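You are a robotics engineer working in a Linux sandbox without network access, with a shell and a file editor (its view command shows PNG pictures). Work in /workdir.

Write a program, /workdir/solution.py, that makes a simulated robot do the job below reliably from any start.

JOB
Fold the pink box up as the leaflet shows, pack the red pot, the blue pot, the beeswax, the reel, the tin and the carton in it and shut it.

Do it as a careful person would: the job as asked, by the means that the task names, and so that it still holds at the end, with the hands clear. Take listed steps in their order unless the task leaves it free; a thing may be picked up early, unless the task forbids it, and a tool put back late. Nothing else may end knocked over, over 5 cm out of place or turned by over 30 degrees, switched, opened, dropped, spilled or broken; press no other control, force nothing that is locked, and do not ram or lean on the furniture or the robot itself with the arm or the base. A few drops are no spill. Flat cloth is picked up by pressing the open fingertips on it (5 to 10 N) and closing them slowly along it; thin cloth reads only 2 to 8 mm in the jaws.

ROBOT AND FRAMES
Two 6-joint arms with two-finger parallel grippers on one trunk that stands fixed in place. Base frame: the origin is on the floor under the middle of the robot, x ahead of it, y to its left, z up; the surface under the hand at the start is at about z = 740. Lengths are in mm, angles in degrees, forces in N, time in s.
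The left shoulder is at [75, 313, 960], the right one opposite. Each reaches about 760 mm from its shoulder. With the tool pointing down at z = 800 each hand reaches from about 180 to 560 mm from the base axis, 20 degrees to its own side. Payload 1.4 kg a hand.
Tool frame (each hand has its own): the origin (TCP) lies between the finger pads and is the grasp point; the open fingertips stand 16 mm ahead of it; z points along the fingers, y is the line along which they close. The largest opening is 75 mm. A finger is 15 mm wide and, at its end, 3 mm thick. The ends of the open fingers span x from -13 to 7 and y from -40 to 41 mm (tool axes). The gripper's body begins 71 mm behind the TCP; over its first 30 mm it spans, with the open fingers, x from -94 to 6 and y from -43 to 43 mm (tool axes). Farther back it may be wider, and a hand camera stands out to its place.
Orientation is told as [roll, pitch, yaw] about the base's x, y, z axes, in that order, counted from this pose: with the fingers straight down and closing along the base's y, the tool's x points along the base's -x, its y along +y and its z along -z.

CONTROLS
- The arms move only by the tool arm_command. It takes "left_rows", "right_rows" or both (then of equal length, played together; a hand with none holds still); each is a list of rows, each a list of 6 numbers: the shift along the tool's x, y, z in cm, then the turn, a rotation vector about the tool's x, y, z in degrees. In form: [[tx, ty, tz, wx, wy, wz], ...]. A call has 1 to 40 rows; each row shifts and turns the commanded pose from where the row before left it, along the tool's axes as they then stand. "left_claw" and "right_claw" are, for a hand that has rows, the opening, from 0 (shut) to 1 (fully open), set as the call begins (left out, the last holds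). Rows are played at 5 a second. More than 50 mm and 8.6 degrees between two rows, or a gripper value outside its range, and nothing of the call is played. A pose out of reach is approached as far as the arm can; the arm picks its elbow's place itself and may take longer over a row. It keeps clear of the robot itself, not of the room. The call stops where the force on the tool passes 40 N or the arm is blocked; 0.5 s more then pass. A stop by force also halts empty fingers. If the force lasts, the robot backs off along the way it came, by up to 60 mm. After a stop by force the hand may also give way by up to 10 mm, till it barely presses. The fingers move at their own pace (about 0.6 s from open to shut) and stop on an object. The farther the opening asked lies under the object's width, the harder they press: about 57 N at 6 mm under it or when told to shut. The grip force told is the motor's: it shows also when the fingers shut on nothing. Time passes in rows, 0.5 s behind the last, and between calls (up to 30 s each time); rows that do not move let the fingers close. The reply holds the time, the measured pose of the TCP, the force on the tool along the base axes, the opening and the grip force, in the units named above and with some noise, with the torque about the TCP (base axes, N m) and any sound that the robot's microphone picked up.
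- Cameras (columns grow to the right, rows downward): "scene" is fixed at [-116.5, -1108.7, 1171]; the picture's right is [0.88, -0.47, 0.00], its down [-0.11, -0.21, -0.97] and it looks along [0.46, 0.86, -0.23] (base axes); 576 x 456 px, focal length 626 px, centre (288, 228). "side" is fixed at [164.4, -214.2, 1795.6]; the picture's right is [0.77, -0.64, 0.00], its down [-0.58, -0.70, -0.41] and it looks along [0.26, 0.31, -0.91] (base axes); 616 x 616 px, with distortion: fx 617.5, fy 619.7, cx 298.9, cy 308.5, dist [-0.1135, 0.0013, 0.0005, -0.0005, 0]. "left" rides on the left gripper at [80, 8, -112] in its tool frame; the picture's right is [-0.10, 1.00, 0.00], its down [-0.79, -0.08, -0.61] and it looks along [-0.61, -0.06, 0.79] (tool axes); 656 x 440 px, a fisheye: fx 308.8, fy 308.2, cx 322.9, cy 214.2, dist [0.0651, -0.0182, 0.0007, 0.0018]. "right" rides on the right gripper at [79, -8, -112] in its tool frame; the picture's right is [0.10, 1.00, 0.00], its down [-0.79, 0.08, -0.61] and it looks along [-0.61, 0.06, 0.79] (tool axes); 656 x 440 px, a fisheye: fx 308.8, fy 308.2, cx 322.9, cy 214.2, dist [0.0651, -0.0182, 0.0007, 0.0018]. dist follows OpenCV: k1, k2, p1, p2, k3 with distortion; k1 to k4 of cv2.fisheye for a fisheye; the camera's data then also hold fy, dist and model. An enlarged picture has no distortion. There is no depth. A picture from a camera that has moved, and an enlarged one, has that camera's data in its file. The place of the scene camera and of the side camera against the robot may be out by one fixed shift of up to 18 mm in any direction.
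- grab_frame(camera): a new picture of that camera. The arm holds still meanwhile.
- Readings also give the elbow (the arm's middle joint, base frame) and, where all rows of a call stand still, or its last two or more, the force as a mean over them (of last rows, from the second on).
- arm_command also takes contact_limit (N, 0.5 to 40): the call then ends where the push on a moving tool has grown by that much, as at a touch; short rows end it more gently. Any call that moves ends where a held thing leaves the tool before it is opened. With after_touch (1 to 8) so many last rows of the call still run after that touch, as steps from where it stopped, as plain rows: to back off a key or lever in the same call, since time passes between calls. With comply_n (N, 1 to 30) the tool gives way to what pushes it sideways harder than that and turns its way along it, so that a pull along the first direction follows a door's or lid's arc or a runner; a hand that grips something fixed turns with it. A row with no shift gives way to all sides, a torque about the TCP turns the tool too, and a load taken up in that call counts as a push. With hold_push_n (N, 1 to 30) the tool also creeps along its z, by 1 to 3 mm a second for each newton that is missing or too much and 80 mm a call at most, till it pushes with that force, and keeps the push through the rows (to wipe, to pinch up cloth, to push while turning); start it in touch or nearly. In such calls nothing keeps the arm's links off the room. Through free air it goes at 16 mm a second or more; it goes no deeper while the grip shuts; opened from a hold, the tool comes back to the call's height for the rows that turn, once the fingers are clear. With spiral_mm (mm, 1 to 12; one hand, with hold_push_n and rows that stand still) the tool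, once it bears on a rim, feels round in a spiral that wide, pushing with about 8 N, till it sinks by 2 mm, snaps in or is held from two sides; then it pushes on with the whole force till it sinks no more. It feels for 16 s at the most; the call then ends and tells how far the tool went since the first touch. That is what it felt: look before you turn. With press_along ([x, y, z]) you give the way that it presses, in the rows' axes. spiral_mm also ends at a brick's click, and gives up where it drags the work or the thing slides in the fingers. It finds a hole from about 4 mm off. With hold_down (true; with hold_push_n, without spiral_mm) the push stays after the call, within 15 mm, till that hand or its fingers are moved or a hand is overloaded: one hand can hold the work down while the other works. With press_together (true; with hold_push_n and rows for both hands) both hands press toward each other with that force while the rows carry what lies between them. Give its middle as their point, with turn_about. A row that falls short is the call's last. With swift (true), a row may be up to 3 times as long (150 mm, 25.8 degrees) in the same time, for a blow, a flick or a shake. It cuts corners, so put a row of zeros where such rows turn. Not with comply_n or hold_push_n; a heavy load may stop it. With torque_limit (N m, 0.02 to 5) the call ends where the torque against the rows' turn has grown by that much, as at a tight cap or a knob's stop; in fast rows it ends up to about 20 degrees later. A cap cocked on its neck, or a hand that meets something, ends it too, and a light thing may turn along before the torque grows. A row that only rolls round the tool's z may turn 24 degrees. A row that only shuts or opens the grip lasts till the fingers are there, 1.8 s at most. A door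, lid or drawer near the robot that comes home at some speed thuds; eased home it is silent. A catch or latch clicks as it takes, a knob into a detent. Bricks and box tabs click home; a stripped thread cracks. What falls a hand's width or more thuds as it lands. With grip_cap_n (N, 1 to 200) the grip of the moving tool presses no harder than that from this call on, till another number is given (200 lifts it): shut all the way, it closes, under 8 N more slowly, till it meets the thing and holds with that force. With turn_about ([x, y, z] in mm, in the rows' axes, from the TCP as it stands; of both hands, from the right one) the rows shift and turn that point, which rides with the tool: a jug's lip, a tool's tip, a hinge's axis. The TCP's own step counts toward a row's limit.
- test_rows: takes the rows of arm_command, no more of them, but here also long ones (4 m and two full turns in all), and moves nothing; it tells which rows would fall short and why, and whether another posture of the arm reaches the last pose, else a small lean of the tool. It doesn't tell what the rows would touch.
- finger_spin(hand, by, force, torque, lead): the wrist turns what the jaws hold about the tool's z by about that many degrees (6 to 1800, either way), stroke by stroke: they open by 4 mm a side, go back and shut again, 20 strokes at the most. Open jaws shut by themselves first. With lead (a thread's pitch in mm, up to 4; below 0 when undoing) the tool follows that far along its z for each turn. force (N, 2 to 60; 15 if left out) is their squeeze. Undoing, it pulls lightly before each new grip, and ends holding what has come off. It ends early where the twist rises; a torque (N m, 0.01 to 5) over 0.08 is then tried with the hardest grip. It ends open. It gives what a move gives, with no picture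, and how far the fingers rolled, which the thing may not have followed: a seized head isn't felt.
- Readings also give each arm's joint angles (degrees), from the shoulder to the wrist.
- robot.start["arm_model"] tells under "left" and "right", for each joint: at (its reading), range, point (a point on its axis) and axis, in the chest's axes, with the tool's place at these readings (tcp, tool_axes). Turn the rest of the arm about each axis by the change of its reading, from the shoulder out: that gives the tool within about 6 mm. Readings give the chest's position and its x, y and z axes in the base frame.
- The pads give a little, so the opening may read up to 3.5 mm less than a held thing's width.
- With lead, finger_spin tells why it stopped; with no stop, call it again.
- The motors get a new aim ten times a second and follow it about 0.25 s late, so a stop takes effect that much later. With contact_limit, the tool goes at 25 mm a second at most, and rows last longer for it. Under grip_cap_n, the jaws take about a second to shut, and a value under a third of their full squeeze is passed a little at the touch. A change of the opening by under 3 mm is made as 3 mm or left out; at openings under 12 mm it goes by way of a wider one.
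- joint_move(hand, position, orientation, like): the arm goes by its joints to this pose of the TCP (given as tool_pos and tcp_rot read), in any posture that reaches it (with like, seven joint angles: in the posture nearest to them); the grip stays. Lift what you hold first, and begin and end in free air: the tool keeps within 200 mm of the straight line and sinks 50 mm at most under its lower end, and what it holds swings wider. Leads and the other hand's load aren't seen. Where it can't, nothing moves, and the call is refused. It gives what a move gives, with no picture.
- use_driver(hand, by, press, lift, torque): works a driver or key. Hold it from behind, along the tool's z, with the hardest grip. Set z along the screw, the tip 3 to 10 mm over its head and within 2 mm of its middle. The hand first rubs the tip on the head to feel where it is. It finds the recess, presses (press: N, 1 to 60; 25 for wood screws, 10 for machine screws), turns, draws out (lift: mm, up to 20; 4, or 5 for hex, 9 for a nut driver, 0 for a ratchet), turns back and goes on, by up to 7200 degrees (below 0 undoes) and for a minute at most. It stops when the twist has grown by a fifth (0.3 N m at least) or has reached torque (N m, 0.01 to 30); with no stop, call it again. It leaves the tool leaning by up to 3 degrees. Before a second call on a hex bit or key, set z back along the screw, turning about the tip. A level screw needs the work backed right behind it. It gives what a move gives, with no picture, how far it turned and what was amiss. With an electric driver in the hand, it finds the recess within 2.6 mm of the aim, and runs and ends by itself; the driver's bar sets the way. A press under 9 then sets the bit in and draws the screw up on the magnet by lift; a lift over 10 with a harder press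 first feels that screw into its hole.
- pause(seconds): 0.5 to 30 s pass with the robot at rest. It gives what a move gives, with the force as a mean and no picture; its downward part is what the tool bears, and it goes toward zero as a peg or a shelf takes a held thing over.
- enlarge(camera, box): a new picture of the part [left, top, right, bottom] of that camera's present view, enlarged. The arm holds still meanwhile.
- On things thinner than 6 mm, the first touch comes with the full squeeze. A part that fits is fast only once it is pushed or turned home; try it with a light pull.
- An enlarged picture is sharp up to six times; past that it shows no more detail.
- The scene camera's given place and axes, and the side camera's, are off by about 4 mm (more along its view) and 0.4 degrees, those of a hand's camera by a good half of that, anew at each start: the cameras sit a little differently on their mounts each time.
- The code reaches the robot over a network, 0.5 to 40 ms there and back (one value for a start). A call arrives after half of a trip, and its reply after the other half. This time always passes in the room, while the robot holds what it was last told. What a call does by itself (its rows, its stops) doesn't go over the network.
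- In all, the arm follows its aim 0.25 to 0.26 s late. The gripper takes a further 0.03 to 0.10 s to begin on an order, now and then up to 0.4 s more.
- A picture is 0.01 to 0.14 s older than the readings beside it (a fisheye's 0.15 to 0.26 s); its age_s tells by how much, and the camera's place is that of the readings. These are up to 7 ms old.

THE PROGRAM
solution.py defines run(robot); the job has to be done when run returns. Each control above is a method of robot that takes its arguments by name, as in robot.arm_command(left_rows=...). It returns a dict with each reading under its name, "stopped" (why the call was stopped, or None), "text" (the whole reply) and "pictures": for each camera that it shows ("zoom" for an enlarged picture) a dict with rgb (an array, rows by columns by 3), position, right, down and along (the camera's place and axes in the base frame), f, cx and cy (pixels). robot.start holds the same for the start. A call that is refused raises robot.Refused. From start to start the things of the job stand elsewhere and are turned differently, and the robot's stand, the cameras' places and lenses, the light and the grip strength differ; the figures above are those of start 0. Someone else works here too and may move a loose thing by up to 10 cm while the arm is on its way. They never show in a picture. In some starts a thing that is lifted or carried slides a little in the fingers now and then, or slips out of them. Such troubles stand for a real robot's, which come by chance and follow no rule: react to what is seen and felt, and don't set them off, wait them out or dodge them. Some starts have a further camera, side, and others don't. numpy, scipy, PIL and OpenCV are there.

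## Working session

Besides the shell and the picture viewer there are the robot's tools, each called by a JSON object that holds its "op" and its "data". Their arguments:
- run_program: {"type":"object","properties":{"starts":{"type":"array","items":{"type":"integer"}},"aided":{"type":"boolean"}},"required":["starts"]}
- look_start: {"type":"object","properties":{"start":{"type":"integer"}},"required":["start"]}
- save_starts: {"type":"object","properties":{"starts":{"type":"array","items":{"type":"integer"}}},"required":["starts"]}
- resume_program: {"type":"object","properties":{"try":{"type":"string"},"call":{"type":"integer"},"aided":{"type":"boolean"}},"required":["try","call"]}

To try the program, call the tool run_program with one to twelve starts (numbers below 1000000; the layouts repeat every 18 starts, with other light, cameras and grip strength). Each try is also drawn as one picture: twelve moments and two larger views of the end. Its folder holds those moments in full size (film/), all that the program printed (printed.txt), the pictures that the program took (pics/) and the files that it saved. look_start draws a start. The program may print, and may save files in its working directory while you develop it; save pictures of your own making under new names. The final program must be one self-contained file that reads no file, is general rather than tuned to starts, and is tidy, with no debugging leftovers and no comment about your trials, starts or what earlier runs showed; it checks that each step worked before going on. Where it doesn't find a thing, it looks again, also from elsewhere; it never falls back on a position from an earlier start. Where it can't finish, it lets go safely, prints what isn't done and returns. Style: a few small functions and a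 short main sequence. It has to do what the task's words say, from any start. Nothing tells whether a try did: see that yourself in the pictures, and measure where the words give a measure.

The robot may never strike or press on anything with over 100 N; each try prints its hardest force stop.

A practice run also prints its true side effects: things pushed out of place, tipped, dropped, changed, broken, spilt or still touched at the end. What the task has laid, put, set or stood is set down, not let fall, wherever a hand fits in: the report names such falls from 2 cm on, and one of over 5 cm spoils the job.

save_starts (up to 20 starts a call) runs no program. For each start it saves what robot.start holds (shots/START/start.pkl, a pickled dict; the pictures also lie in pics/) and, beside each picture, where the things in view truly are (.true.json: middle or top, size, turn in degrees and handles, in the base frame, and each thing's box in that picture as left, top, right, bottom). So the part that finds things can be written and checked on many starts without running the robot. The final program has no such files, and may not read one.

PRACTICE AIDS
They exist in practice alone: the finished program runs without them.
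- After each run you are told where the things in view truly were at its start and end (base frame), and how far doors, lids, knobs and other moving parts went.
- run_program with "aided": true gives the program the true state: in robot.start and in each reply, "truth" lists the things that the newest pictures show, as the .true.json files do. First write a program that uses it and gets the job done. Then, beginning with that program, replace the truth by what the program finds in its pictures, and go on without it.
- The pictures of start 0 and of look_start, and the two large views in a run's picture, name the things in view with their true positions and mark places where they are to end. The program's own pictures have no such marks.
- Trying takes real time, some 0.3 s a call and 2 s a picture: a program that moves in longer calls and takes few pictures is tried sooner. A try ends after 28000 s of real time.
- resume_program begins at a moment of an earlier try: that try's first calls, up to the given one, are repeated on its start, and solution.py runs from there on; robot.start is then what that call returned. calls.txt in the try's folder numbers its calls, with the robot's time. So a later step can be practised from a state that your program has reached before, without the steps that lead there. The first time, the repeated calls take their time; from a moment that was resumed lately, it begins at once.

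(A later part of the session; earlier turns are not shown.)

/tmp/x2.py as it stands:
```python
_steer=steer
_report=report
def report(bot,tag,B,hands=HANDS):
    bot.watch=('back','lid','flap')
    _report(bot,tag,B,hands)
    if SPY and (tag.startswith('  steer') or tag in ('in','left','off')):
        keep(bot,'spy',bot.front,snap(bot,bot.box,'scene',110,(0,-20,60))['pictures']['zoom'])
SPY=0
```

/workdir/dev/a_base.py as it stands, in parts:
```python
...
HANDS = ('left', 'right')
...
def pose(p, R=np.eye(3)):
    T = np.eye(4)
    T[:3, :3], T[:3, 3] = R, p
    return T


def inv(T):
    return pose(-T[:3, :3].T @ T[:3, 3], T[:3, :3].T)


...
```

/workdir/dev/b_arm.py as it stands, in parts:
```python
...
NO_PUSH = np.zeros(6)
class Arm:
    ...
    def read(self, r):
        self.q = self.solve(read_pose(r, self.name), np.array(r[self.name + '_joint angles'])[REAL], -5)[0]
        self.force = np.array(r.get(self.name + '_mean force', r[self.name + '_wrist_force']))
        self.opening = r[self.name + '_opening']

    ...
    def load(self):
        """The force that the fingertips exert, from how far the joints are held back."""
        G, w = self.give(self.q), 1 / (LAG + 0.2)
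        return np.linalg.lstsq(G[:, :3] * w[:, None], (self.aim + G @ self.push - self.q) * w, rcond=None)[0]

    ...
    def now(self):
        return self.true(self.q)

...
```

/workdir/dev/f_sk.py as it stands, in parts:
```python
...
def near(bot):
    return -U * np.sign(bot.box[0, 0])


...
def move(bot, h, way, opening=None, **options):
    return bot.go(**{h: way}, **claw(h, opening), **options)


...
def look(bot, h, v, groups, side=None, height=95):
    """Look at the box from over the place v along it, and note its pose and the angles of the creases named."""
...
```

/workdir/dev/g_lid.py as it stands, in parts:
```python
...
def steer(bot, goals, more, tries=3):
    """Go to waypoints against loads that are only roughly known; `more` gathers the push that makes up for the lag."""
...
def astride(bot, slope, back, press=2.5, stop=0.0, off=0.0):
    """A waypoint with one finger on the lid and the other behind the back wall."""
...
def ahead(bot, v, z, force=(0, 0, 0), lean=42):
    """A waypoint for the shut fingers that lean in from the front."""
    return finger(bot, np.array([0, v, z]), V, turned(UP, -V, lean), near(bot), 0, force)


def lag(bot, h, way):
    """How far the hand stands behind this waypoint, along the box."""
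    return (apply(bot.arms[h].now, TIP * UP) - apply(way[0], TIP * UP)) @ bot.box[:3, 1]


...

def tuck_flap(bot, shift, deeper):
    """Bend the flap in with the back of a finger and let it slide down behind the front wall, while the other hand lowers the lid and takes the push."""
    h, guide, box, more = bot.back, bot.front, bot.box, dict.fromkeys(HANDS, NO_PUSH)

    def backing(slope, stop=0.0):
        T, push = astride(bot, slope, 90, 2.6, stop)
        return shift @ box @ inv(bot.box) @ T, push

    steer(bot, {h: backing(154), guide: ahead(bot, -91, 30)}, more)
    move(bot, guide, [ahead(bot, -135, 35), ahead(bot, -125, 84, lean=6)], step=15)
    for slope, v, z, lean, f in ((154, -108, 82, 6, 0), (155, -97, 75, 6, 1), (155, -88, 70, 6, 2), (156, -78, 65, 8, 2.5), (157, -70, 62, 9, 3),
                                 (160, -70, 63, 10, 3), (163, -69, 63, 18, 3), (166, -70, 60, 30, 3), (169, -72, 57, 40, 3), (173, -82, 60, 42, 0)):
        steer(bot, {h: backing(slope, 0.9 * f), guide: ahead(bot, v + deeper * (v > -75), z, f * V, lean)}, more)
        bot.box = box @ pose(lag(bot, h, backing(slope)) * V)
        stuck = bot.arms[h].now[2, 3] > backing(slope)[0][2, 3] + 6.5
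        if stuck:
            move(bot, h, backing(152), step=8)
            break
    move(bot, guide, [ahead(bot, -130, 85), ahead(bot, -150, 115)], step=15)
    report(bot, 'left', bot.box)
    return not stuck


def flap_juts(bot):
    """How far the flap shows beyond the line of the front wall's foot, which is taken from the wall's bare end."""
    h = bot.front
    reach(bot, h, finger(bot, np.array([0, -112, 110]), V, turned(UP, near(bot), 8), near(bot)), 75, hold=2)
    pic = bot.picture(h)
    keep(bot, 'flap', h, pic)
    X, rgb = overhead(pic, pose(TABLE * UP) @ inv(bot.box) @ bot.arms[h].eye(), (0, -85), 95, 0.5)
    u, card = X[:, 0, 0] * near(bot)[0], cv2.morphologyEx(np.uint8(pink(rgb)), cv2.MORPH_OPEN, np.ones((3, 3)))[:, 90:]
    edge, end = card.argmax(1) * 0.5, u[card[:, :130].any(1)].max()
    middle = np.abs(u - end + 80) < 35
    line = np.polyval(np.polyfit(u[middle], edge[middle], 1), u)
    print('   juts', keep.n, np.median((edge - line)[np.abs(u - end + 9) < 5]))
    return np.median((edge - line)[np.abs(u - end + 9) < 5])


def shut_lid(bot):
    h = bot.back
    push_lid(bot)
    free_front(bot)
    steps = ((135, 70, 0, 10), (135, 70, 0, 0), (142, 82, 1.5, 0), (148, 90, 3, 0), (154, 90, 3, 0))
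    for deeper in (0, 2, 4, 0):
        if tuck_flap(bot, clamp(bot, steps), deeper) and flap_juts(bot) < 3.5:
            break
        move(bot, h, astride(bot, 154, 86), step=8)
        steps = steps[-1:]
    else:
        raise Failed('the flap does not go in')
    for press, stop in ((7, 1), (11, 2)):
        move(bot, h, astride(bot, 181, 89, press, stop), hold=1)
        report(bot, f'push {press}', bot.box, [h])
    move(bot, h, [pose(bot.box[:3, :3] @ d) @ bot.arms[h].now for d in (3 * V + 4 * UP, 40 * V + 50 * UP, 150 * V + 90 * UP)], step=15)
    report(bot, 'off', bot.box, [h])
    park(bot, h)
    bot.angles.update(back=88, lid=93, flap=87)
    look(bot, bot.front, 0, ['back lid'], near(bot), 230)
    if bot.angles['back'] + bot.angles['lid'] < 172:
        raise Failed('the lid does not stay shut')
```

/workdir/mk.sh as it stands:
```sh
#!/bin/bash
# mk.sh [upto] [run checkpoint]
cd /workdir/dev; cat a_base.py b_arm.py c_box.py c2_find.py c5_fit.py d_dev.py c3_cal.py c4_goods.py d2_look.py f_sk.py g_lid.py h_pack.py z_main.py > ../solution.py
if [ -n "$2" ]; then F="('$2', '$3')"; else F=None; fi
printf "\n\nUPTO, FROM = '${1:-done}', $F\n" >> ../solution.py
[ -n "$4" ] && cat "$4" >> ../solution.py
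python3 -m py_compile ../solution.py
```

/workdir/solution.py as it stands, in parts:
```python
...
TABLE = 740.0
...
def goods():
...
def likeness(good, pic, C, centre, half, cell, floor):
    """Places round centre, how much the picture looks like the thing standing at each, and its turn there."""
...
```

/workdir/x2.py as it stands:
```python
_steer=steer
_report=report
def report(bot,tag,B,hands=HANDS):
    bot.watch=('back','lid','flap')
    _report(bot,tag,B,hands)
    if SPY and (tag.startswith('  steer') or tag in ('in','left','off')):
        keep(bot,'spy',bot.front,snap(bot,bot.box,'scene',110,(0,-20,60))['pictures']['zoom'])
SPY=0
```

{"op": "resume_program", "data": {"try": "080_start1", "call": 535, "aided": true}}

```text
start 1: the program ran to its end; ended at 1156 s after 57 calls; force stops 0; side effects: none; picture: runs/085_start1/film.png
truly, at the start (base frame, mm): pink box middle [385.0, -34.0, 741.0], turned -15.0 degrees; red pot middle [639.0, 81.0, 751.0], turned -147.0 degrees; pink box inside top [386.0, -32.0, 743.0], turned -15.0 degrees; blue pot middle [632.0, -15.0, 751.0], turned 95.0 degrees; beeswax middle [605.0, -109.0, 749.0], turned 114.0 degrees; reel middle [597.0, 172.0, 750.0], turned -11.0 degrees; tin middle [530.0, -170.0, 749.0], turned 162.0 degrees; carton middle [640.0, -225.0, 750.0], turned 173.0 degrees; pink box left back ear middle [316.0, 94.0, 741.0], turned to 0.0 degrees (shut 90.0, open 0.0); pink box left lid wing middle [352.0, 192.0, 741.0], turned to 0.0 degrees (shut 90.0, open 0.0); pink box back wall middle [413.0, 68.0, 741.0], turned to -0.0 degrees (shut 90.0, open 0.0); pink box left side middle [288.0, -8.0, 741.0], turned to -0.0 degrees (shut 90.0, open 0.0); pink box lid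 middle [439.0, 165.0, 741.0], turned to 0.0 degrees (shut 90.0, open 0.0); pink box right back ear middle [510.0, 42.0, 741.0], turned to 0.0 degrees (shut 90.0, open 0.0); pink box lid flap middle [464.0, 258.0, 741.0], turned to 0.0 degrees (shut 90.0, open 0.0); pink box right lid wing middle [527.0, 145.0, 741.0], turned to 0.0 degrees (shut 90.0, open 0.0)
truly, at the end (base frame, mm): pink box middle [373.0, -39.0, 741.0], turned -7.0 degrees; red pot middle [409.0, 11.0, 754.0], turned -159.0 degrees; pink box inside top [373.0, -37.0, 743.0], turned -7.0 degrees; blue pot middle [351.0, 17.0, 754.0], turned 151.0 degrees; beeswax middle [342.0, -22.0, 752.0], turned 176.0 degrees; reel middle [399.0, -35.0, 753.0], turned 77.0 degrees; tin middle [405.0, -79.0, 752.0], turned -130.0 degrees; carton middle [345.0, -65.0, 753.0], turned -7.0 degrees; pink box lid middle [373.0, -32.0, 789.0], turned to 93.2 degrees (shut 90.0, open 0.0); pink box left lid wing middle [304.0, -26.0, 770.0], turned to 96.0 degrees (shut 90.0, open 0.0); pink box left side middle [297.0, -30.0, 766.0], turned to 89.7 degrees (shut 90.0, open 0.0); pink box wall top middle [363.0, -117.0, 790.0], turned to 86.4 degrees (shut 90.0, open 0.0); pink box left back ear middle [333.0, 45.0, 766.0], turned to 89.9 degrees (shut 90.0, open 0.0); pink box back wall middle [383.0, 43.0, 766.0], turned to 87.5 degrees (shut 90.0, open 0.0); pink box lid flap middle [364.0, -109.0, 768.0], turned to 86.5 degrees (shut 90.0, open 0.0); pink box inner wall middle [363.0, -113.0, 766.0], turned to 92.7 degrees (shut 90.0, open 0.0)
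truly, parts that move: pink box left back ear turns from 90 (shut) to 0 (open) degrees: 0 at the start, 0 to 91.7 on the way, 89.9 at the end; pink box left lid wing turns from 90 (shut) to 0 (open) degrees: 0 at the start, 0 to 96.5 on the way, 96 at the end; pink box back wall turns from 90 (shut) to 0 (open) degrees: -0 at the start, -0 to 90.6 on the way, 87.5 at the end; pink box left side turns from 90 (shut) to 0 (open) degrees: -0 at the start, -0 to 89.7 on the way, 89.7 at the end; pink box lid turns from 90 (shut) to 0 (open) degrees: 0 at the start, 0 to 94.9 on the way, 93.2 at the end; pink box right back ear turns from 90 (shut) to 0 (open) degrees: 0 at the start, 0 to 91.2 on the way, 90.1 at the end; pink box lid flap turns from 90 (shut) to 0 (open) degrees: 0 at the start, 0 to 123.9 on the way, 86.5 at the end; pink box right lid wing turns from 90 (shut) to 0 (open) degrees: 0 at the start, 0 to 93.5 on the way, 93.5 at the end
```

```bash
cd /workdir; d=$(ls runs | tail -1); echo $d; cut -c1-220 runs/$d/log.txt | tail -n +9 | head -17
```

```text
085_start1
  steer 2 l (0,46,58) d(0,-0,-3) e(4,-1,2) F(-1,0,-0) o75 r (0,-108,83) d(0,-0,1) e(-4,-0,-4) F(3,2,-0) o0 | [372, -40, 741, -8] back=90.5 flap=43.8 lid=66.6
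  steer 2 l (-2,47,61) d(-2,1,1) e(1,6,0) F(-2,-0,1) o75 r (1,-97,75) d(1,-0,-0) e(-2,-2,2) F(2,3,0) o0 | [371, -40, 741, -8] back=89.6 flap=57.3 lid=65.3
  steer 2 l (-2,45,63) d(-2,0,3) e(-0,4,-1) F(-1,-3,-3) o75 r (1,-89,69) d(1,-1,-1) e(-4,-1,1) F(-1,3,1) o0 | [371, -40, 741, -8] back=90.6 flap=78.1 lid=62.6
  steer 2 l (-1,42,64) d(-1,-3,4) e(-4,-0,-3) F(3,-6,-5) o75 r (-1,-77,63) d(-0,1,-2) e(2,0,-2) F(-0,2,2) o0 | [370, -44, 741, -8] back=90.6 flap=101.6 lid=61.9
  steer 2 l (-1,46,64) d(-1,-2,5) e(-3,3,-2) F(3,-6,-7) o75 r (-0,-70,63) d(0,-0,1) e(1,-0,-2) F(-0,5,1) o0 | [371, -45, 741, -8] back=90.6 flap=106.2 lid=61.5
  steer 2 l (-0,44,62) d(-0,-2,5) e(-5,5,5) F(5,-7,-9) o75 r (1,-73,62) d(1,-3,-1) e(-2,-1,1) F(-3,4,3) o0 | [372, -46, 741, -8] back=90.5 flap=106.2 lid=64.1
  steer 2 l (2,44,55) d(2,-2,-1) e(0,-4,3) F(1,-5,-9) o75 r (-3,-69,64) d(-3,-0,1) e(1,5,1) F(-0,4,3) o0 | [372, -45, 741, -8] back=88.8 flap=113.1 lid=74.3
  steer 2 l (3,42,54) d(3,-2,-1) e(-2,-2,1) F(1,-3,-8) o75 r (-2,-68,60) d(-2,2,0) e(9,3,2) F(-0,1,3) o0 | [373, -46, 741, -7] back=89.9 flap=123.9 lid=76.5
  steer 2 l (2,44,51) d(2,-0,-2) e(6,-5,7) F(3,-4,-4) o75 r (1,-72,57) d(1,0,0) e(0,-2,-2) F(-0,2,1) o0 | [373, -46, 741, -7] back=87.7 flap=116.8 lid=83.4
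  steer 2 l (0,50,42) d(0,9,-8) e(21,4,5) F(-1,-1,-1) o75 r (0,-82,62) d(0,0,2) e(6,1,-0) F(0,-0,1) o0 | [373, -39, 741, -7] back=87.6 bear+=89.6 bear-=89.4 flap=84.8 lid=94.9
left l (-0,41,42) d(-0,9,-8) e(21,4,5) F(1,-1,-0) o75 r (1,-151,116) d(1,-1,1) e(-0,-1,-0) F(1,-1,1) o0 | [373, -39, 741, -7] back=87.6 lid=94.9
   juts 1 0.2791947808213209
push 7 l (0,39,43) d(-0,-8,-2) e(-25,10,4) F(2,-4,-8) o75 | [373, -39, 741, -7] back=90.5 lid=92.0
push 11 l (-0,38,43) d(-0,-8,-2) e(-24,14,4) F(3,-5,-12) o75 | [373, -39, 741, -7] back=90.5 lid=91.9
off l (-2,185,132) d(-2,-3,-1) e(2,3,-3) F(-2,1,1) o75 | [373, -39, 741, -7] flap=86.5 lid=93.2
   look 2 t=1156 wrong=0.101 (375,-38,-8) (373,-39,741,-7,0) back=97.8/88 lid=71.2/93
FAILED the lid does not stay shut
```

```bash
cd /workdir; python3 - <<'EOF'
p='dev/g_lid.py'; s=open(p).read()
a=s.index('def tuck_flap('); b=s.index('def flap_juts(')
s=s[:a]+'''def tuck_flap(bot, shift, deeper):
    """Bend the flap in with a finger and lead it down behind the front wall, while the other hand lowers the lid and takes the push."""
    h, guide, box, more = bot.back, bot.front, bot.box, dict.fromkeys(HANDS, NO_PUSH)

    def backing(slope, press=2.6, stop=0.0):
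        T, push = astride(bot, slope, 90, press, stop)
        return shift @ box @ inv(bot.box) @ T, push

    steer(bot, {h: backing(154), guide: ahead(bot, -91, 30)}, more)
    move(bot, guide, [ahead(bot, -135, 35), ahead(bot, -125, 92, lean=-3)], step=15)
    for slope, v, z, lean, f in ((154, -108, 91, -3, 0), (155, -96, 87, -3, 1), (155, -86, 83, 0, 2), (155, -77, 80, 10, 3), (156, -70, 77, 22, 3.5),
                                 (159, -69, 71, 32, 3.5), (163, -69, 63, 40, 3), (167, -71, 56, 42, 3), (170, -73, 55, 42, 2.5), (173, -82, 60, 42, 0)):
        steer(bot, {h: backing(slope, 2.6 + 0.5 * f * (slope < 158), 0.9 * f), guide: ahead(bot, v + deeper * (v > -75), z, f * V, lean)}, more)
        bot.box = box @ pose(lag(bot, h, backing(slope)) * V)
        stuck = bot.arms[h].now[2, 3] > backing(slope)[0][2, 3] + 7
        if stuck:
            move(bot, h, backing(152), step=8)
            break
    move(bot, guide, [ahead(bot, -130, 85), ahead(bot, -150, 115)], step=15)
    report(bot, 'left', bot.box)
    return not stuck


'''+s[b:]
s=s.replace('''look(bot, bot.front, 0, ['back lid'], near(bot), 230)
    if bot.angles['back'] + bot.angles['lid'] < 172:''','''look(bot, bot.front, 0, ['lid'], near(bot), 230)
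    if bot.angles['lid'] < 80:''')
open(p,'w').write(s)
EOF
./mk.sh done 080_start1 packed /tmp/x2.py
```

```text
(no output)
```

{"op": "resume_program", "data": {"try": "080_start1", "call": 535, "aided": true}}

```text
start 1: the program ran to its end; ended at 1156 s after 57 calls; force stops 0; side effects: none; picture: runs/086_start1/film.png
truly, at the start (base frame, mm): pink box middle [385.0, -34.0, 741.0], turned -15.0 degrees; red pot middle [639.0, 81.0, 751.0], turned -147.0 degrees; pink box inside top [386.0, -32.0, 743.0], turned -15.0 degrees; blue pot middle [632.0, -15.0, 751.0], turned 95.0 degrees; beeswax middle [605.0, -109.0, 749.0], turned 114.0 degrees; reel middle [597.0, 172.0, 750.0], turned -11.0 degrees; tin middle [530.0, -170.0, 749.0], turned 162.0 degrees; carton middle [640.0, -225.0, 750.0], turned 173.0 degrees; pink box left back ear middle [316.0, 94.0, 741.0], turned to 0.0 degrees (shut 90.0, open 0.0); pink box left lid wing middle [352.0, 192.0, 741.0], turned to 0.0 degrees (shut 90.0, open 0.0); pink box back wall middle [413.0, 68.0, 741.0], turned to -0.0 degrees (shut 90.0, open 0.0); pink box left side middle [288.0, -8.0, 741.0], turned to -0.0 degrees (shut 90.0, open 0.0); pink box lid middle [439.0, 165.0, 741.0], turned to 0.0 degrees (shut 90.0, open 0.0); pink box right back ear middle [510.0, 42.0, 741.0], turned to 0.0 degrees (shut 90.0, open 0.0); pink box lid flap middle [464.0, 258.0, 741.0], turned to 0.0 degrees (shut 90.0, open 0.0); pink box right lid wing middle [527.0, 145.0, 741.0], turned to 0.0 degrees (shut 90.0, open 0.0)
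truly, at the end (base frame, mm): pink box middle [370.0, -43.0, 741.0], turned -8.0 degrees; red pot middle [408.0, 6.0, 754.0], turned -159.0 degrees; pink box inside top [371.0, -42.0, 743.0], turned -8.0 degrees; blue pot middle [350.0, 12.0, 754.0], turned 150.0 degrees; beeswax middle [340.0, -27.0, 752.0], turned 175.0 degrees; reel middle [397.0, -41.0, 753.0], turned 76.0 degrees; tin middle [402.0, -84.0, 752.0], turned -131.0 degrees; carton middle [342.0, -70.0, 753.0], turned -8.0 degrees; pink box lid middle [371.0, -36.0, 787.0], turned to 94.5 degrees (shut 90.0, open 0.0); pink box left lid wing middle [302.0, -29.0, 768.0], turned to 95.9 degrees (shut 90.0, open 0.0); pink box left side middle [294.0, -33.0, 766.0], turned to 89.7 degrees (shut 90.0, open 0.0); pink box wall top middle [359.0, -121.0, 790.0], turned to 86.4 degrees (shut 90.0, open 0.0); pink box left back ear middle [332.0, 41.0, 766.0], turned to 89.4 degrees (shut 90.0, open 0.0); pink box back wall middle [382.0, 38.0, 766.0], turned to 87.5 degrees (shut 90.0, open 0.0); pink box inner wall middle [360.0, -117.0, 766.0], turned to 92.7 degrees (shut 90.0, open 0.0); pink box lid flap middle [361.0, -113.0, 764.0], turned to 85.2 degrees (shut 90.0, open 0.0)
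truly, parts that move: pink box left back ear turns from 90 (shut) to 0 (open) degrees: 0 at the start, 0 to 91.7 on the way, 89.4 at the end; pink box left lid wing turns from 90 (shut) to 0 (open) degrees: 0 at the start, 0 to 96.5 on the way, 95.9 at the end; pink box back wall turns from 90 (shut) to 0 (open) degrees: -0 at the start, -0 to 90.6 on the way, 87.5 at the end; pink box left side turns from 90 (shut) to 0 (open) degrees: -0 at the start, -0 to 89.7 on the way, 89.7 at the end; pink box lid turns from 90 (shut) to 0 (open) degrees: 0 at the start, 0 to 94.9 on the way, 94.5 at the end; pink box right back ear turns from 90 (shut) to 0 (open) degrees: 0 at the start, 0 to 91.3 on the way, 90.1 at the end; pink box lid flap turns from 90 (shut) to 0 (open) degrees: 0 at the start, 0 to 118.3 on the way, 85.2 at the end; pink box right lid wing turns from 90 (shut) to 0 (open) degrees: 0 at the start, 0 to 93.5 on the way, 93.5 at the end
```

```bash
cd /workdir; d=$(ls runs | tail -1); echo $d; cut -c1-220 runs/$d/log.txt | tail -n +9 | head -17
```

```text
086_start1
  steer 2 l (-0,46,59) d(-0,0,-2) e(1,-1,3) F(-4,1,-0) o75 r (-0,-109,90) d(-0,-1,-1) e(-3,3,-3) F(1,2,0) o0 | [370, -41, 741, -8] back=90.6 flap=43.7 lid=65.6
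  steer 2 l (-2,47,62) d(-2,2,1) e(4,6,3) F(0,-3,-1) o75 r (-2,-97,87) d(-2,-1,-0) e(-5,5,0) F(2,4,0) o0 | [370, -41, 741, -8] back=88.9 flap=58.4 lid=65.4
  steer 2 l (-2,44,63) d(-2,1,3) e(-0,5,0) F(-1,-4,-5) o75 r (-2,-89,80) d(-2,-3,-3) e(-7,1,2) F(-0,4,2) o0 | [370, -41, 741, -8] back=90.6 flap=79.6 lid=62.0
  steer 2 l (2,40,65) d(2,-5,5) e(-15,-9,-4) F(-1,-4,-6) o75 r (4,-68,85) d(4,9,5) e(22,-10,1) F(-2,0,1) o0 | [372, -50, 741, -7] back=90.5 flap=117.4 lid=57.9
  steer 2 l (2,46,63) d(2,-5,3) e(-6,-7,-2) F(0,-1,-5) o75 r (3,-69,77) d(3,1,0) e(3,-9,-1) F(-2,-0,2) o0 | [372, -50, 741, -7] back=89.8 flap=109.4 lid=62.3
  steer 2 l (0,49,61) d(0,-0,3) e(-1,4,4) F(1,-2,-6) o75 r (1,-70,71) d(1,-1,0) e(3,-4,1) F(-0,1,1) o0 | [371, -49, 741, -7] back=84.6 bear+=89.3 bear-=89.4 flap=101.4 lid=70.3
  steer 2 l (-1,43,58) d(-1,-1,2) e(-2,5,2) F(3,-3,-8) o75 r (-2,-73,59) d(-2,-4,-4) e(-6,5,-2) F(-2,2,3) o0 | [370, -49, 741, -8] back=85.8 flap=107.2 lid=73.9
  steer 2 l (-1,39,59) d(-1,-4,6) e(-11,5,1) F(1,-3,-10) o75 r (-2,-71,56) d(-2,0,-0) e(-4,4,-0) F(-1,2,2) o0 | [370, -49, 741, -8] back=90.5 flap=114.7 lid=70.3
  steer 2 l (1,45,50) d(0,-1,-2) e(5,1,2) F(-0,-1,-8) o75 r (-5,-75,55) d(-5,-2,-0) e(1,14,-0) F(0,2,1) o0 | [370, -49, 741, -8] back=86.7 flap=111.1 lid=85.3
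  steer 2 l (0,47,42) d(0,5,-8) e(18,-1,6) F(0,1,-2) o75 r (-0,-82,64) d(-0,-0,4) e(4,-2,-0) F(2,-0,-1) o0 | [370, -43, 741, -8] back=87.5 flap=84.6 lid=94.9
left l (0,41,42) d(0,5,-8) e(18,-1,6) F(0,-0,-3) o75 r (1,-151,116) d(1,-1,1) e(-2,-2,1) F(0,-1,1) o0 | [370, -43, 741, -8] back=87.5 lid=94.9
   juts 1 0.05397247419461593
push 7 l (1,38,43) d(1,-8,-2) e(-27,9,4) F(2,-4,-7) o75 | [370, -43, 741, -8] back=90.5 lid=92.0
push 11 l (0,38,43) d(0,-9,-2) e(-25,12,4) F(4,-5,-11) o75 | [370, -43, 741, -8] back=90.5 lid=92.0
off l (-0,185,132) d(-1,-3,-2) e(2,-1,-5) F(-2,1,0) o75 | [370, -43, 741, -8] flap=85.2 lid=94.5
   look 2 t=1156 wrong=0.091 (373,-44,-9) (370,-43,741,-8,0) lid=93.0/94
CHECKPOINT done 592 t=1156
```

```bash
cd /workdir; cat dev/c4_goods.py dev/c3_cal.py dev/c2_find.py dev/d2_look.py; cut -c1-200 runs/080_start13/log.txt | tail; cut -c1-200 runs/080_start17/log.txt | tail -12
```

```text
class Good:
    """A thing to pack: half its length and width, its height, its colour, its place in the box and where it lies."""

    def __init__(self, name, half, height, colour, place):
        self.name, self.half, self.height, self.colour, self.place = name, np.array(half, float), height, colour, place
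        self.round, self.spot, self.yaw = half[0] == half[1], None, 0.0

    def beyond(self, d, yaw):
        """How far the offsets d from its middle lie outside its footprint."""
        if self.round:
            return np.linalg.norm(d, axis=-1) - self.half[0]
        return (np.abs(d @ rotv([0, 0, yaw])[:2, :2]) - self.half).max(-1)

    def hull(self, margin=0.0):
        rim = np.array([heading(a)[:2] for a in range(0, 360, 20)])
        rim *= self.half + margin if self.round else 1 / np.abs(rim / (self.half + margin)).max(1)[:, None]
        return np.array([(*p, TABLE + z) for p in self.spot + rim @ rotv([0, 0, self.yaw])[:2, :2].T for z in (9 - margin, self.height + margin)])


def goods():
    return [Good('red pot', (19, 19), 22, (0.84, -0.41, -0.43), (32, 52)),
            Good('blue pot', (19, 19), 22, (-0.36, -0.11, 0.47), (-30, 52)),
            Good('beeswax', (18.7, 18.7), 18, (0.38, 0.1, -0.48), (-32, 11)),
            Good('reel', (23, 23), 20, (0.03, -0.25, 0.22), (24, 9)),
            Good('tin', (17.5, 17.5), 19, None, (37, -32)),
            Good('carton', (25, 17), 21, (-0.11, 0.32, -0.21), (-24, -28))]


def chroma(rgb):
    mean = rgb.mean(-1, keepdims=True)
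    return (rgb - mean) / (mean + 12)


def tint(rgb, colour):
    c, k = chroma(rgb), np.array(colour, np.float32)
    along = c @ k / (k @ k)
    across = np.linalg.norm(c - along[..., None] * k, axis=-1) / np.linalg.norm(k)
    return np.clip(2.2 * (along - across) - 0.6, 0, 1)


def mean_over(image, weights):
    return cv2.filter2D(image, -1, (weights / np.abs(weights).sum()).astype(np.float32), borderType=cv2.BORDER_CONSTANT)


def rim_score(rgb, d, cell):
    """How well the picture's edges run along the tin's rim and its label's."""
    r = np.linalg.norm(d, axis=2)
    slope = np.gradient(cv2.GaussianBlur(np.log(rgb.mean(2) + 10), (0, 0), 1.2 / cell), cell)
    slope, out = slope[0] + 1j * slope[1], (d[..., 0] + 1j * d[..., 1]) / (r + 1e-9)
    line, rims = slope**2 / (np.abs(slope)**2 + 0.006**2), (np.abs(r - 12.7) < 1.3) | (np.abs(r - 17.5) < 1.3)
    other = np.max([tint(rgb, g.colour) for g in goods() if g.colour] + [rgb.max(2) < 50], 0).astype(np.float32)
    return 0.7 * (mean_over(line.real, rims * (out**2).real) + mean_over(line.imag, rims * (out**2).imag)) - 4 * mean_over(other, r < 18)


def likeness(good, pic, C, centre, half, cell, floor):
    """Places round centre, how much the picture looks like the thing standing at each, and its turn there."""
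    n = int(39 / cell)
    (X, top), (_, foot) = (overhead(pic, C, centre, half + n * cell, cell, floor + z) for z in (good.height, 2))
    d = cell * (np.indices((2 * n + 1, 2 * n + 1)).transpose(1, 2, 0) - n)
    r, yaws = np.linalg.norm(d, axis=2), np.arange(0, 180, 180 if good.round else 6)
    if good.name == 'tin':
        scores = [rim_score(top, d, cell)]
    elif good.name == 'reel':
        scores = [mean_over(tint(top, good.colour), r < 12) - 1.6 * mean_over(tint(top, good.colour), np.abs(r - 18) < 4)]
    else:
        face = tint(top, good.colour)
        solid, label = np.minimum(face, tint(foot, good.colour)), 0.4 * good.round * mean_over(face, r < 11)
        label += 0.25 * (not good.round)
        scores = [mean_over(face, np.abs(out + 2.7) < 2.3) - mean_over(solid, np.abs(out - 3.5) < 2.5) - label for out in (good.beyond(d, a) for a in yaws)]
    steep = np.linalg.norm(X - C[:3, 3], axis=2) < 2.2 * (C[2, 3] - floor - good.height)
    return [a[n:-n, n:-n] for a in (X[..., :2], np.max(scores, 0) * steep, yaws[np.argmax(scores, 0)])]


def spot_good(bot, good, views, centre, half, cell, floor=0.0):
    """Note where the views show the thing; False if they don't."""
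    finds = []
    for pic, C in views:
        X, score, yaw = likeness(good, pic, C, centre, half, cell, TABLE + floor)
        for g in bot.goods:
            if g is not good and g.spot is not None and good.name == 'tin':
                score[np.linalg.norm(X - g.spot, axis=2) < 22] = 0
        i = np.unravel_index(score.argmax(), score.shape)
        finds.append((score[i], X[i], float(yaw[i])))
    score, spot, yaw = max(finds, key=lambda f: f[0])
    print(f'   {good.name} {score:.2f}', spot, yaw, 'was', good.spot, true_spot(bot, good))
    if score > 0.5:
        good.spot, good.yaw = spot, yaw
    return score > 0.5


def bare_table(bot, pic, C, cell=4):
    """Places on the table and the room round each that the picture shows to be free of all but the things to pack."""
    X, rgb = overhead(pic, C, (450, 0), 460, cell)
    slope = np.hypot(*np.gradient(cv2.GaussianBlur(np.log(rgb.mean(2) + 10), (0, 0), 0.8), cell))
    bare = (slope < 0.008) & (rgb.mean(2) > 70) & (np.linalg.norm(chroma(rgb), axis=2) < 0.3)
    for g in bot.goods:
        if g.spot is not None:
            bare |= np.linalg.norm(X[..., :2] - g.spot - 0.04 * (g.spot - C[:2, 3]), axis=2) < g.half[0] + 20
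    return X[::3, ::3, :2].reshape(-1, 2), cell * cv2.distanceTransform(bare.astype(np.uint8), cv2.DIST_L2, 5)[::3, ::3].ravel()


# For the left hand (the right one mirrors it): fingertips, yaw, and lean toward +x and +y.
SURVEYS = [((420, 170, 980), 0, (22, 0)), ((340, 200, 990), 0, (0, 0)), ((440, 290, 960), 10, (30, 0)), ((400, 110, 975), -20, (20, 0))]
SIGHTS = [((300, 130, 880), -30, (0, 0)), ((290, 110, 810), -100, (0, -20)), ((420, 130, 800), 0, (20, 0)),
          ((430, 110, 860), -70, (15, -15)), ((350, 170, 810), -50, (25, 15))]
# How far joints, camera mount and the arm's seat may be from what is told.
DOUBT = [0.6, 0.8, 0.8, 2.5, 1.5, 2.5, 2, 2, 2, 0.25, 0.25, 0.25, 10, 3, 3, 0.5, 0.8, 0.1]


def stand(bot, stance, shift=0.0, **options):
    (x, y, z), yaw, (ahead, aside) = stance
    ends = {}
    for h, arm in bot.arms.items():
        R = rotv([arm.side * aside, -ahead, 0]) @ rpy(0, 0, arm.side * yaw)
        ends[h] = pose([x, arm.side * y + shift, z] - TIP * R[:, 2], R)
    bot.swing(**ends, hold=1, **options)
    for h in HANDS:
        bot.anchor(h)


def sight(bot, pictures=None):
    """What both hand cameras tell of their poses against the flat blank."""
    shots = []
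    for h, arm in bot.arms.items():
        view, C = View(pictures[h] if pictures else bot.picture(h)), arm.eye()
        guesses = blank_guesses(view.pic, C) + [bot.box] * (bot.box is not None)
        K, weight, good = max((fit_flat(view, inv(B) @ C) for B in guesses), key=lambda fit: fit[2])
        keep(bot, 'cal', h, view.pic, K=K, weight=weight, good=good)
        if good > 80:
            shots.append((h, arm.q, K, weight))
            B = C @ inv(K)
            bot.box = flat_pose(B[0, 3], B[1, 3], bearing(B[:, 0]))
    return shots


def calibrate(bot, sets):
    """Fit both arms and the blank's pose in each set of shots; gives the worst shot's misfit."""
    def misfit(x):
        for arm, y in zip(bot.arms.values(), x[:36].reshape(2, 18)):
            arm.offset, arm.mount = y[:6], arm.told_mount @ nudge(y[6:12])
            arm.seat = pose(y[12:15]) @ about(arm.points[0], y[15:])
        out = [x[:36] / np.tile(DOUBT, 2)]
        for shots, y in zip(sets, x[36:].reshape(-1, 3)):
            bot.box = flat_pose(*y)
            for h, q, K, weight in shots:
                D = inv(bot.box @ K) @ bot.arms[h].eye(q)
                out.append(weight @ np.r_[D[:3, 3], vec(D[:3, :3])])
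        return np.concatenate(out)

    rough = [bot.arms[h].eye(q) @ inv(K) for h, q, K, _ in (shots[-1] for shots in sets)]
    fit = least_squares(misfit, np.r_[np.zeros(36), np.ravel([[*B[:2, 3], bearing(B[:, 0])] for B in rough])], x_scale='jac', max_nfev=8)
    bot.fit = fit
    return np.linalg.norm(misfit(fit.x)[36:].reshape(-1, 6), axis=1).max()


def overhead(pic, C, centre, half, cell, z=TABLE):
    """A square of the level z as the camera at C shows it, seen from above, and where the picture covers it."""
    s = np.arange(-half, half + cell / 2, cell)
    X = np.dstack([*np.meshgrid(centre[0] + s, centre[1] + s, indexing='ij'), np.full((len(s), len(s)), z)])
    c = apply(inv(C), X)
    q = (project(pic, c) - 0.5).astype(np.float32)
    rgb = cv2.remap(pic['rgb'], q[..., 0], q[..., 1], cv2.INTER_LINEAR).astype(np.float32)
    return X, rgb * (c[..., 2:] > 0)


def pink(rgb):
    r, g, b = np.moveaxis(rgb, -1, 0)
    return (r + b - 2 * g > 0.25 * (rgb.mean(-1) + 8)) & (r > b + 10)


def blank_guesses(pic, C, cell=6):
    """The likeliest poses of the flat blank, one for each way round."""
    X, rgb = overhead(pic, C, (380, 0), 660, cell)
    evidence = np.where(pink(rgb), 1, -1.0 * (rgb.max(2) > 75)).astype(np.float32)
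    n, found = 340 // cell, []
    for yaw in range(0, 360, 6):
        shape = np.zeros((2 * n + 1, 2 * n + 1), np.float32)
        for panel in PANELS.values():
            cv2.fillPoly(shape, [np.round((np.array(panel[3]) @ rotv([0, 0, yaw])[:2, :2].T)[:, ::-1] / cell + n).astype(np.int32)], 1)
        score = cv2.filter2D(evidence, -1, shape, borderType=cv2.BORDER_CONSTANT)
        found.append((score.max(), yaw, X.reshape(-1, 3)[score.argmax()]))
    best = max(found, key=lambda f: f[0])
    other = max((f for f in found if cos(f[1] - best[1]) < 0), key=lambda f: f[0])
    return [flat_pose(*f[2][:2], f[1]) for f in (best, other)]


def true_spot(bot, good):
    for t in bot.last.get('truth', []):
        if t['name'] == good.name and hasattr(bot, 'delta'):
            return apply(bot.delta, t['centre']).round(1), t['yaw'], t.get('tilt')


def told(bot, names, wrong):
    b, a = truth(bot.last)[0], dict(bot.robot.seen)
    if 'top' in a and 'inner' in a:
        a['roll'] = a['top'] + a['inner']
    print('   look', keep.n, f"t={bot.reply['time_s']:.0f} wrong={wrong:.3f}", rnd([*bot.box[:2, 3], bearing(bot.box[:, 0])]), b and rnd(b), ' '.join(f'{n}={bot.angles[n]:.1f}/{a.get(n, np.nan):.0f}' for n in names))
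   red pot 0.54 [672.5 247.5] 0.0 was None (array([676.9, 247.1, 751. ]), 114.0, 0)
   blue pot 0.45 [690.  -37.5] 0.0 was None (array([694.4, -32.9, 751. ]), -118.0, 0)
   beeswax 0.61 [ 650. -245.] 0.0 was None (array([ 653. , -242.8,  749. ]), -15.0, 0)
   reel 0.82 [597.5 105. ] 0.0 was None (array([596.7, 102.3, 750. ]), -136.0, 0)
   carton 0.72 [ 695.  -117.5] 90.0 was None (array([ 700.2, -112.9,  750. ]), -94.0, 0)
   tin 0.70 [702.5 -35. ] 0.0 was None (array([ 765. , -243.1,  749. ]), -14.0, 0)
   blue pot 0.24 [675. -65.] 0.0 was None (array([694.4, -32.9, 751. ]), -118.0, 0)
   blue pot 0.45 [685. -40.] 0.0 was None (array([694.4, -32.9, 751. ]), -118.0, 0)
   blue pot 0.46 [690. -30.] 0.0 was None (array([694.4, -32.9, 751. ]), -118.0, 0)
FAILED the blue pot is not to be seen
drag (32,38,0) (-3,47,0) l (8,164,2) d(1,4,-1) e(5,-1,-2) F(1,4,-7) o0 r (-30,-92,5) d(1,-2,2) e(-10,-2,-2) F(2,5,-11) o0 | [378, -135, 741, 12] 
drag (31,33,0) (-4,50,0) l (21,184,2) d(-1,3,-1) e(6,5,-4) F(6,3,-10) o0 r (-28,-69,5) d(-1,-3,2) e(-12,1,-2) F(2,7,-12) o0 | [379, -116, 741, 10] 
drag (33,28,0) (-4,54,0) l (34,203,1) d(-3,0,-2) e(4,10,-3) F(5,2,-11) o0 r (-26,-45,5) d(-2,-2,2) e(-10,2,-2) F(2,7,-12) o0 | [381, -97, 741, 8] 
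drag (37,28,0) (-2,56,0) l (49,223,1) d(-3,0,-2) e(-2,11,-4) F(8,3,-11) o0 r (-22,-18,5) d(-1,1,2) e(-6,-1,-2) F(2,7,-12) o0 | [385, -75, 741, 5] 
drag (41,27,0) (-0,55,0) l (63,241,1) d(-3,-1,-2) e(-2,9,-4) F(5,4,-11) o0 r (-18,6,5) d(-0,1,2) e(-3,-3,1) F(3,7,-12) o0 | [388, -56, 741, 3] 
drag (45,28,0) (0,54,0) l (80,260,2) d(-0,-2,-2) e(-3,3,-1) F(5,4,-11) o0 r (-13,31,6) d(1,2,3) e(-4,-6,1) F(1,6,-11) o0 | [392, -35, 741, 1] 
drag (46,31,0) (-1,51,0) l (81,261,1) d(0,-1,-2) e(-3,2,-1) F(6,3,-10) o0 r (-13,31,6) d(1,2,3) e(-4,-6,1) F(3,7,-12) o0 | [392, -34, 741, 1] 
calibrated 10 2.2 [384.6 -33. ] 0.8 (392.0, -34.0, 741.0, 1.0, 0)
CHECKPOINT laid 92 t=158
hold l (-20,64,-2) d(-5,2,-5) e(2,11,-1) F(-0,-1,-18) o0 | [392, -34, 741, 1] 
   look 29 t=175 wrong=0.015 (386,-34,1) (392,-34,741,1,0) side+=-0.0/0 side-=0.1/0 fear+=0.1/0 fear-=-0.5/0
FAILED the right hand does not reach [489. -78. 802.] (15, [ 30.  81.  14.  88.  87. -60.])
```

```bash
cd /workdir; ls runs/080_start13/k*survey*; python3 - <<'EOF'
import pickle,glob,cv2,numpy as np
import sys; sys.path.insert(0,'.')
fs=sorted(glob.glob('runs/080_start13/k*survey*'))
ims=[pickle.load(open(f,'rb'))['pic']['rgb'][...,::-1] for f in fs]
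cv2.imwrite('pics/m1.png',np.vstack([np.hstack(ims[0:2]),np.hstack(ims[4:6])]))
EOF
grep -h -E "^   (red pot|blue pot|beeswax|reel|tin|carton) .* was None" runs/080_*/log.txt | awk '{n=$1; if($2=="pot"){s=$3}else{s=$2}; a[n]=a[n]" "s} END{for(k in a)print k,a[k]}'
```

```text
runs/080_start13/k013_survey.pkl
runs/080_start13/k014_survey.pkl
runs/080_start13/k015_survey.pkl
runs/080_start13/k016_survey.pkl
runs/080_start13/k017_survey.pkl
runs/080_start13/k018_survey.pkl
runs/080_start13/k019_survey.pkl
runs/080_start13/k020_survey.pkl
tin  0.81 0.85 0.71 0.70 0.73 0.76 0.74 0.80
red  0.74 0.67 0.87 0.54 0.95 0.92 0.57 0.81
carton  0.67 0.66 0.68 0.72 0.75 0.69 0.74 0.68
reel  0.93 0.92 0.98 0.82 0.91 0.99 0.91 0.93
beeswax  0.75 0.60 0.62 0.61 0.64 0.85 0.69 0.81
blue  0.72 0.51 0.63 0.45 0.24 0.45 0.46 0.67 0.83 0.62 0.82
```

View /workdir/pics/m1.png

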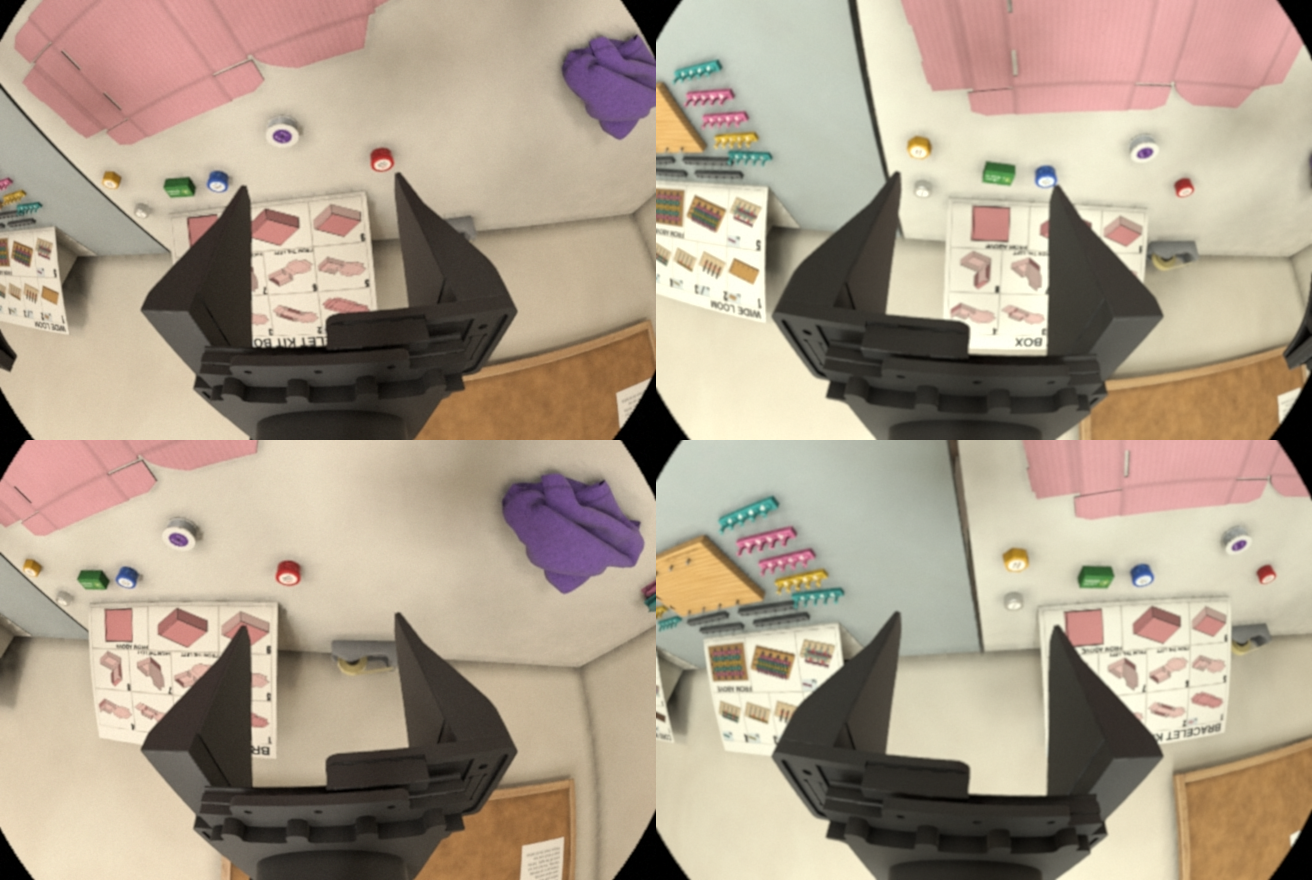

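```bash
cd /workdir; cat > /tmp/s1.py <<'EOF'
import pickle,glob,sys,os
os.chdir('/tmp'); sys.path.insert(0,'/workdir')
import builtins
from solution import *
P=builtins.print
res={}
for run in sorted(glob.glob('/workdir/runs/0[78]*')):
    fs=sorted(glob.glob(run+'/k*survey*'))[:2]
    if len(fs)<2: continue
    ks=[pickle.load(open(f,'rb')) for f in fs]
    row=[]
    for g in goods():
        pk=[]
        for k in ks:
            X,s,_=likeness(g,k['pic'],k['C'],(520,0),420,2.5,TABLE)
            for _ in range(3):
                i=np.unravel_index(s.argmax(),s.shape); pk.append((s[i],X[i])); s=s*(np.linalg.norm(X-X[i],axis=2)>40)
        pk.sort(key=lambda p:-p[0])
        sec=next(p for p in pk if np.linalg.norm(p[1]-pk[0][1])>40)
        row.append(f'{g.name[:4]} {pk[0][0]:.2f}/{sec[0]:.2f}')
    P(run[-11:],' '.join(row))
EOF
python3 /tmp/s1.py 2>&1 | tail -30
```

```text
/070_start0 red  0.27/0.19 blue 0.93/0.06 bees 0.69/0.22 reel 0.99/0.25 tin 0.87/0.50 cart 0.72/0.05
/072_start0 red  0.92/0.06 blue 0.29/0.00 bees 0.67/0.23 reel 0.66/0.17 tin 0.88/0.57 cart 0.56/0.03
/079_start1 red  0.72/0.21 blue 0.69/0.21 bees 0.76/0.22 reel 0.96/0.00 tin 0.80/0.73 cart 0.68/0.14
079_start16 red  0.93/0.11 blue 0.65/0.21 bees 0.67/0.24 reel 0.95/0.00 tin 0.80/0.54 cart 0.75/0.16
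/079_start2 red  0.56/0.22 blue 0.64/0.21 bees 0.68/0.23 reel 0.91/0.00 tin 0.77/0.61 cart 0.73/0.23
/079_start8 red  0.83/0.28 blue 0.79/0.17 bees 0.80/0.22 reel 0.93/0.00 tin 0.81/0.57 cart 0.70/0.14
/080_start1 red  0.74/0.22 blue 0.72/0.20 bees 0.75/0.22 reel 0.93/0.00 tin 0.81/0.77 cart 0.67/0.14
080_start10 red  0.67/0.19 blue 0.51/0.20 bees 0.60/0.22 reel 0.92/0.23 tin 0.85/0.65 cart 0.66/0.16
080_start12 red  0.87/0.21 blue 0.63/0.18 bees 0.62/0.21 reel 0.98/0.00 tin 0.71/0.61 cart 0.68/0.11
080_start13 red  0.54/0.20 blue 0.45/0.20 bees 0.61/0.21 reel 0.82/0.00 tin 0.70/0.70 cart 0.72/0.17
080_start16 red  0.95/0.11 blue 0.67/0.21 bees 0.64/0.24 reel 0.91/0.00 tin 0.73/0.55 cart 0.75/0.16
080_start17 red  0.92/0.16 blue 0.83/0.18 bees 0.85/0.07 reel 0.99/0.01 tin 0.76/0.53 cart 0.69/0.23
/080_start2 red  0.57/0.22 blue 0.62/0.21 bees 0.69/0.23 reel 0.91/0.00 tin 0.74/0.63 cart 0.74/0.23
/080_start8 red  0.81/0.25 blue 0.82/0.17 bees 0.81/0.23 reel 0.93/0.00 tin 0.80/0.62 cart 0.68/0.13
```

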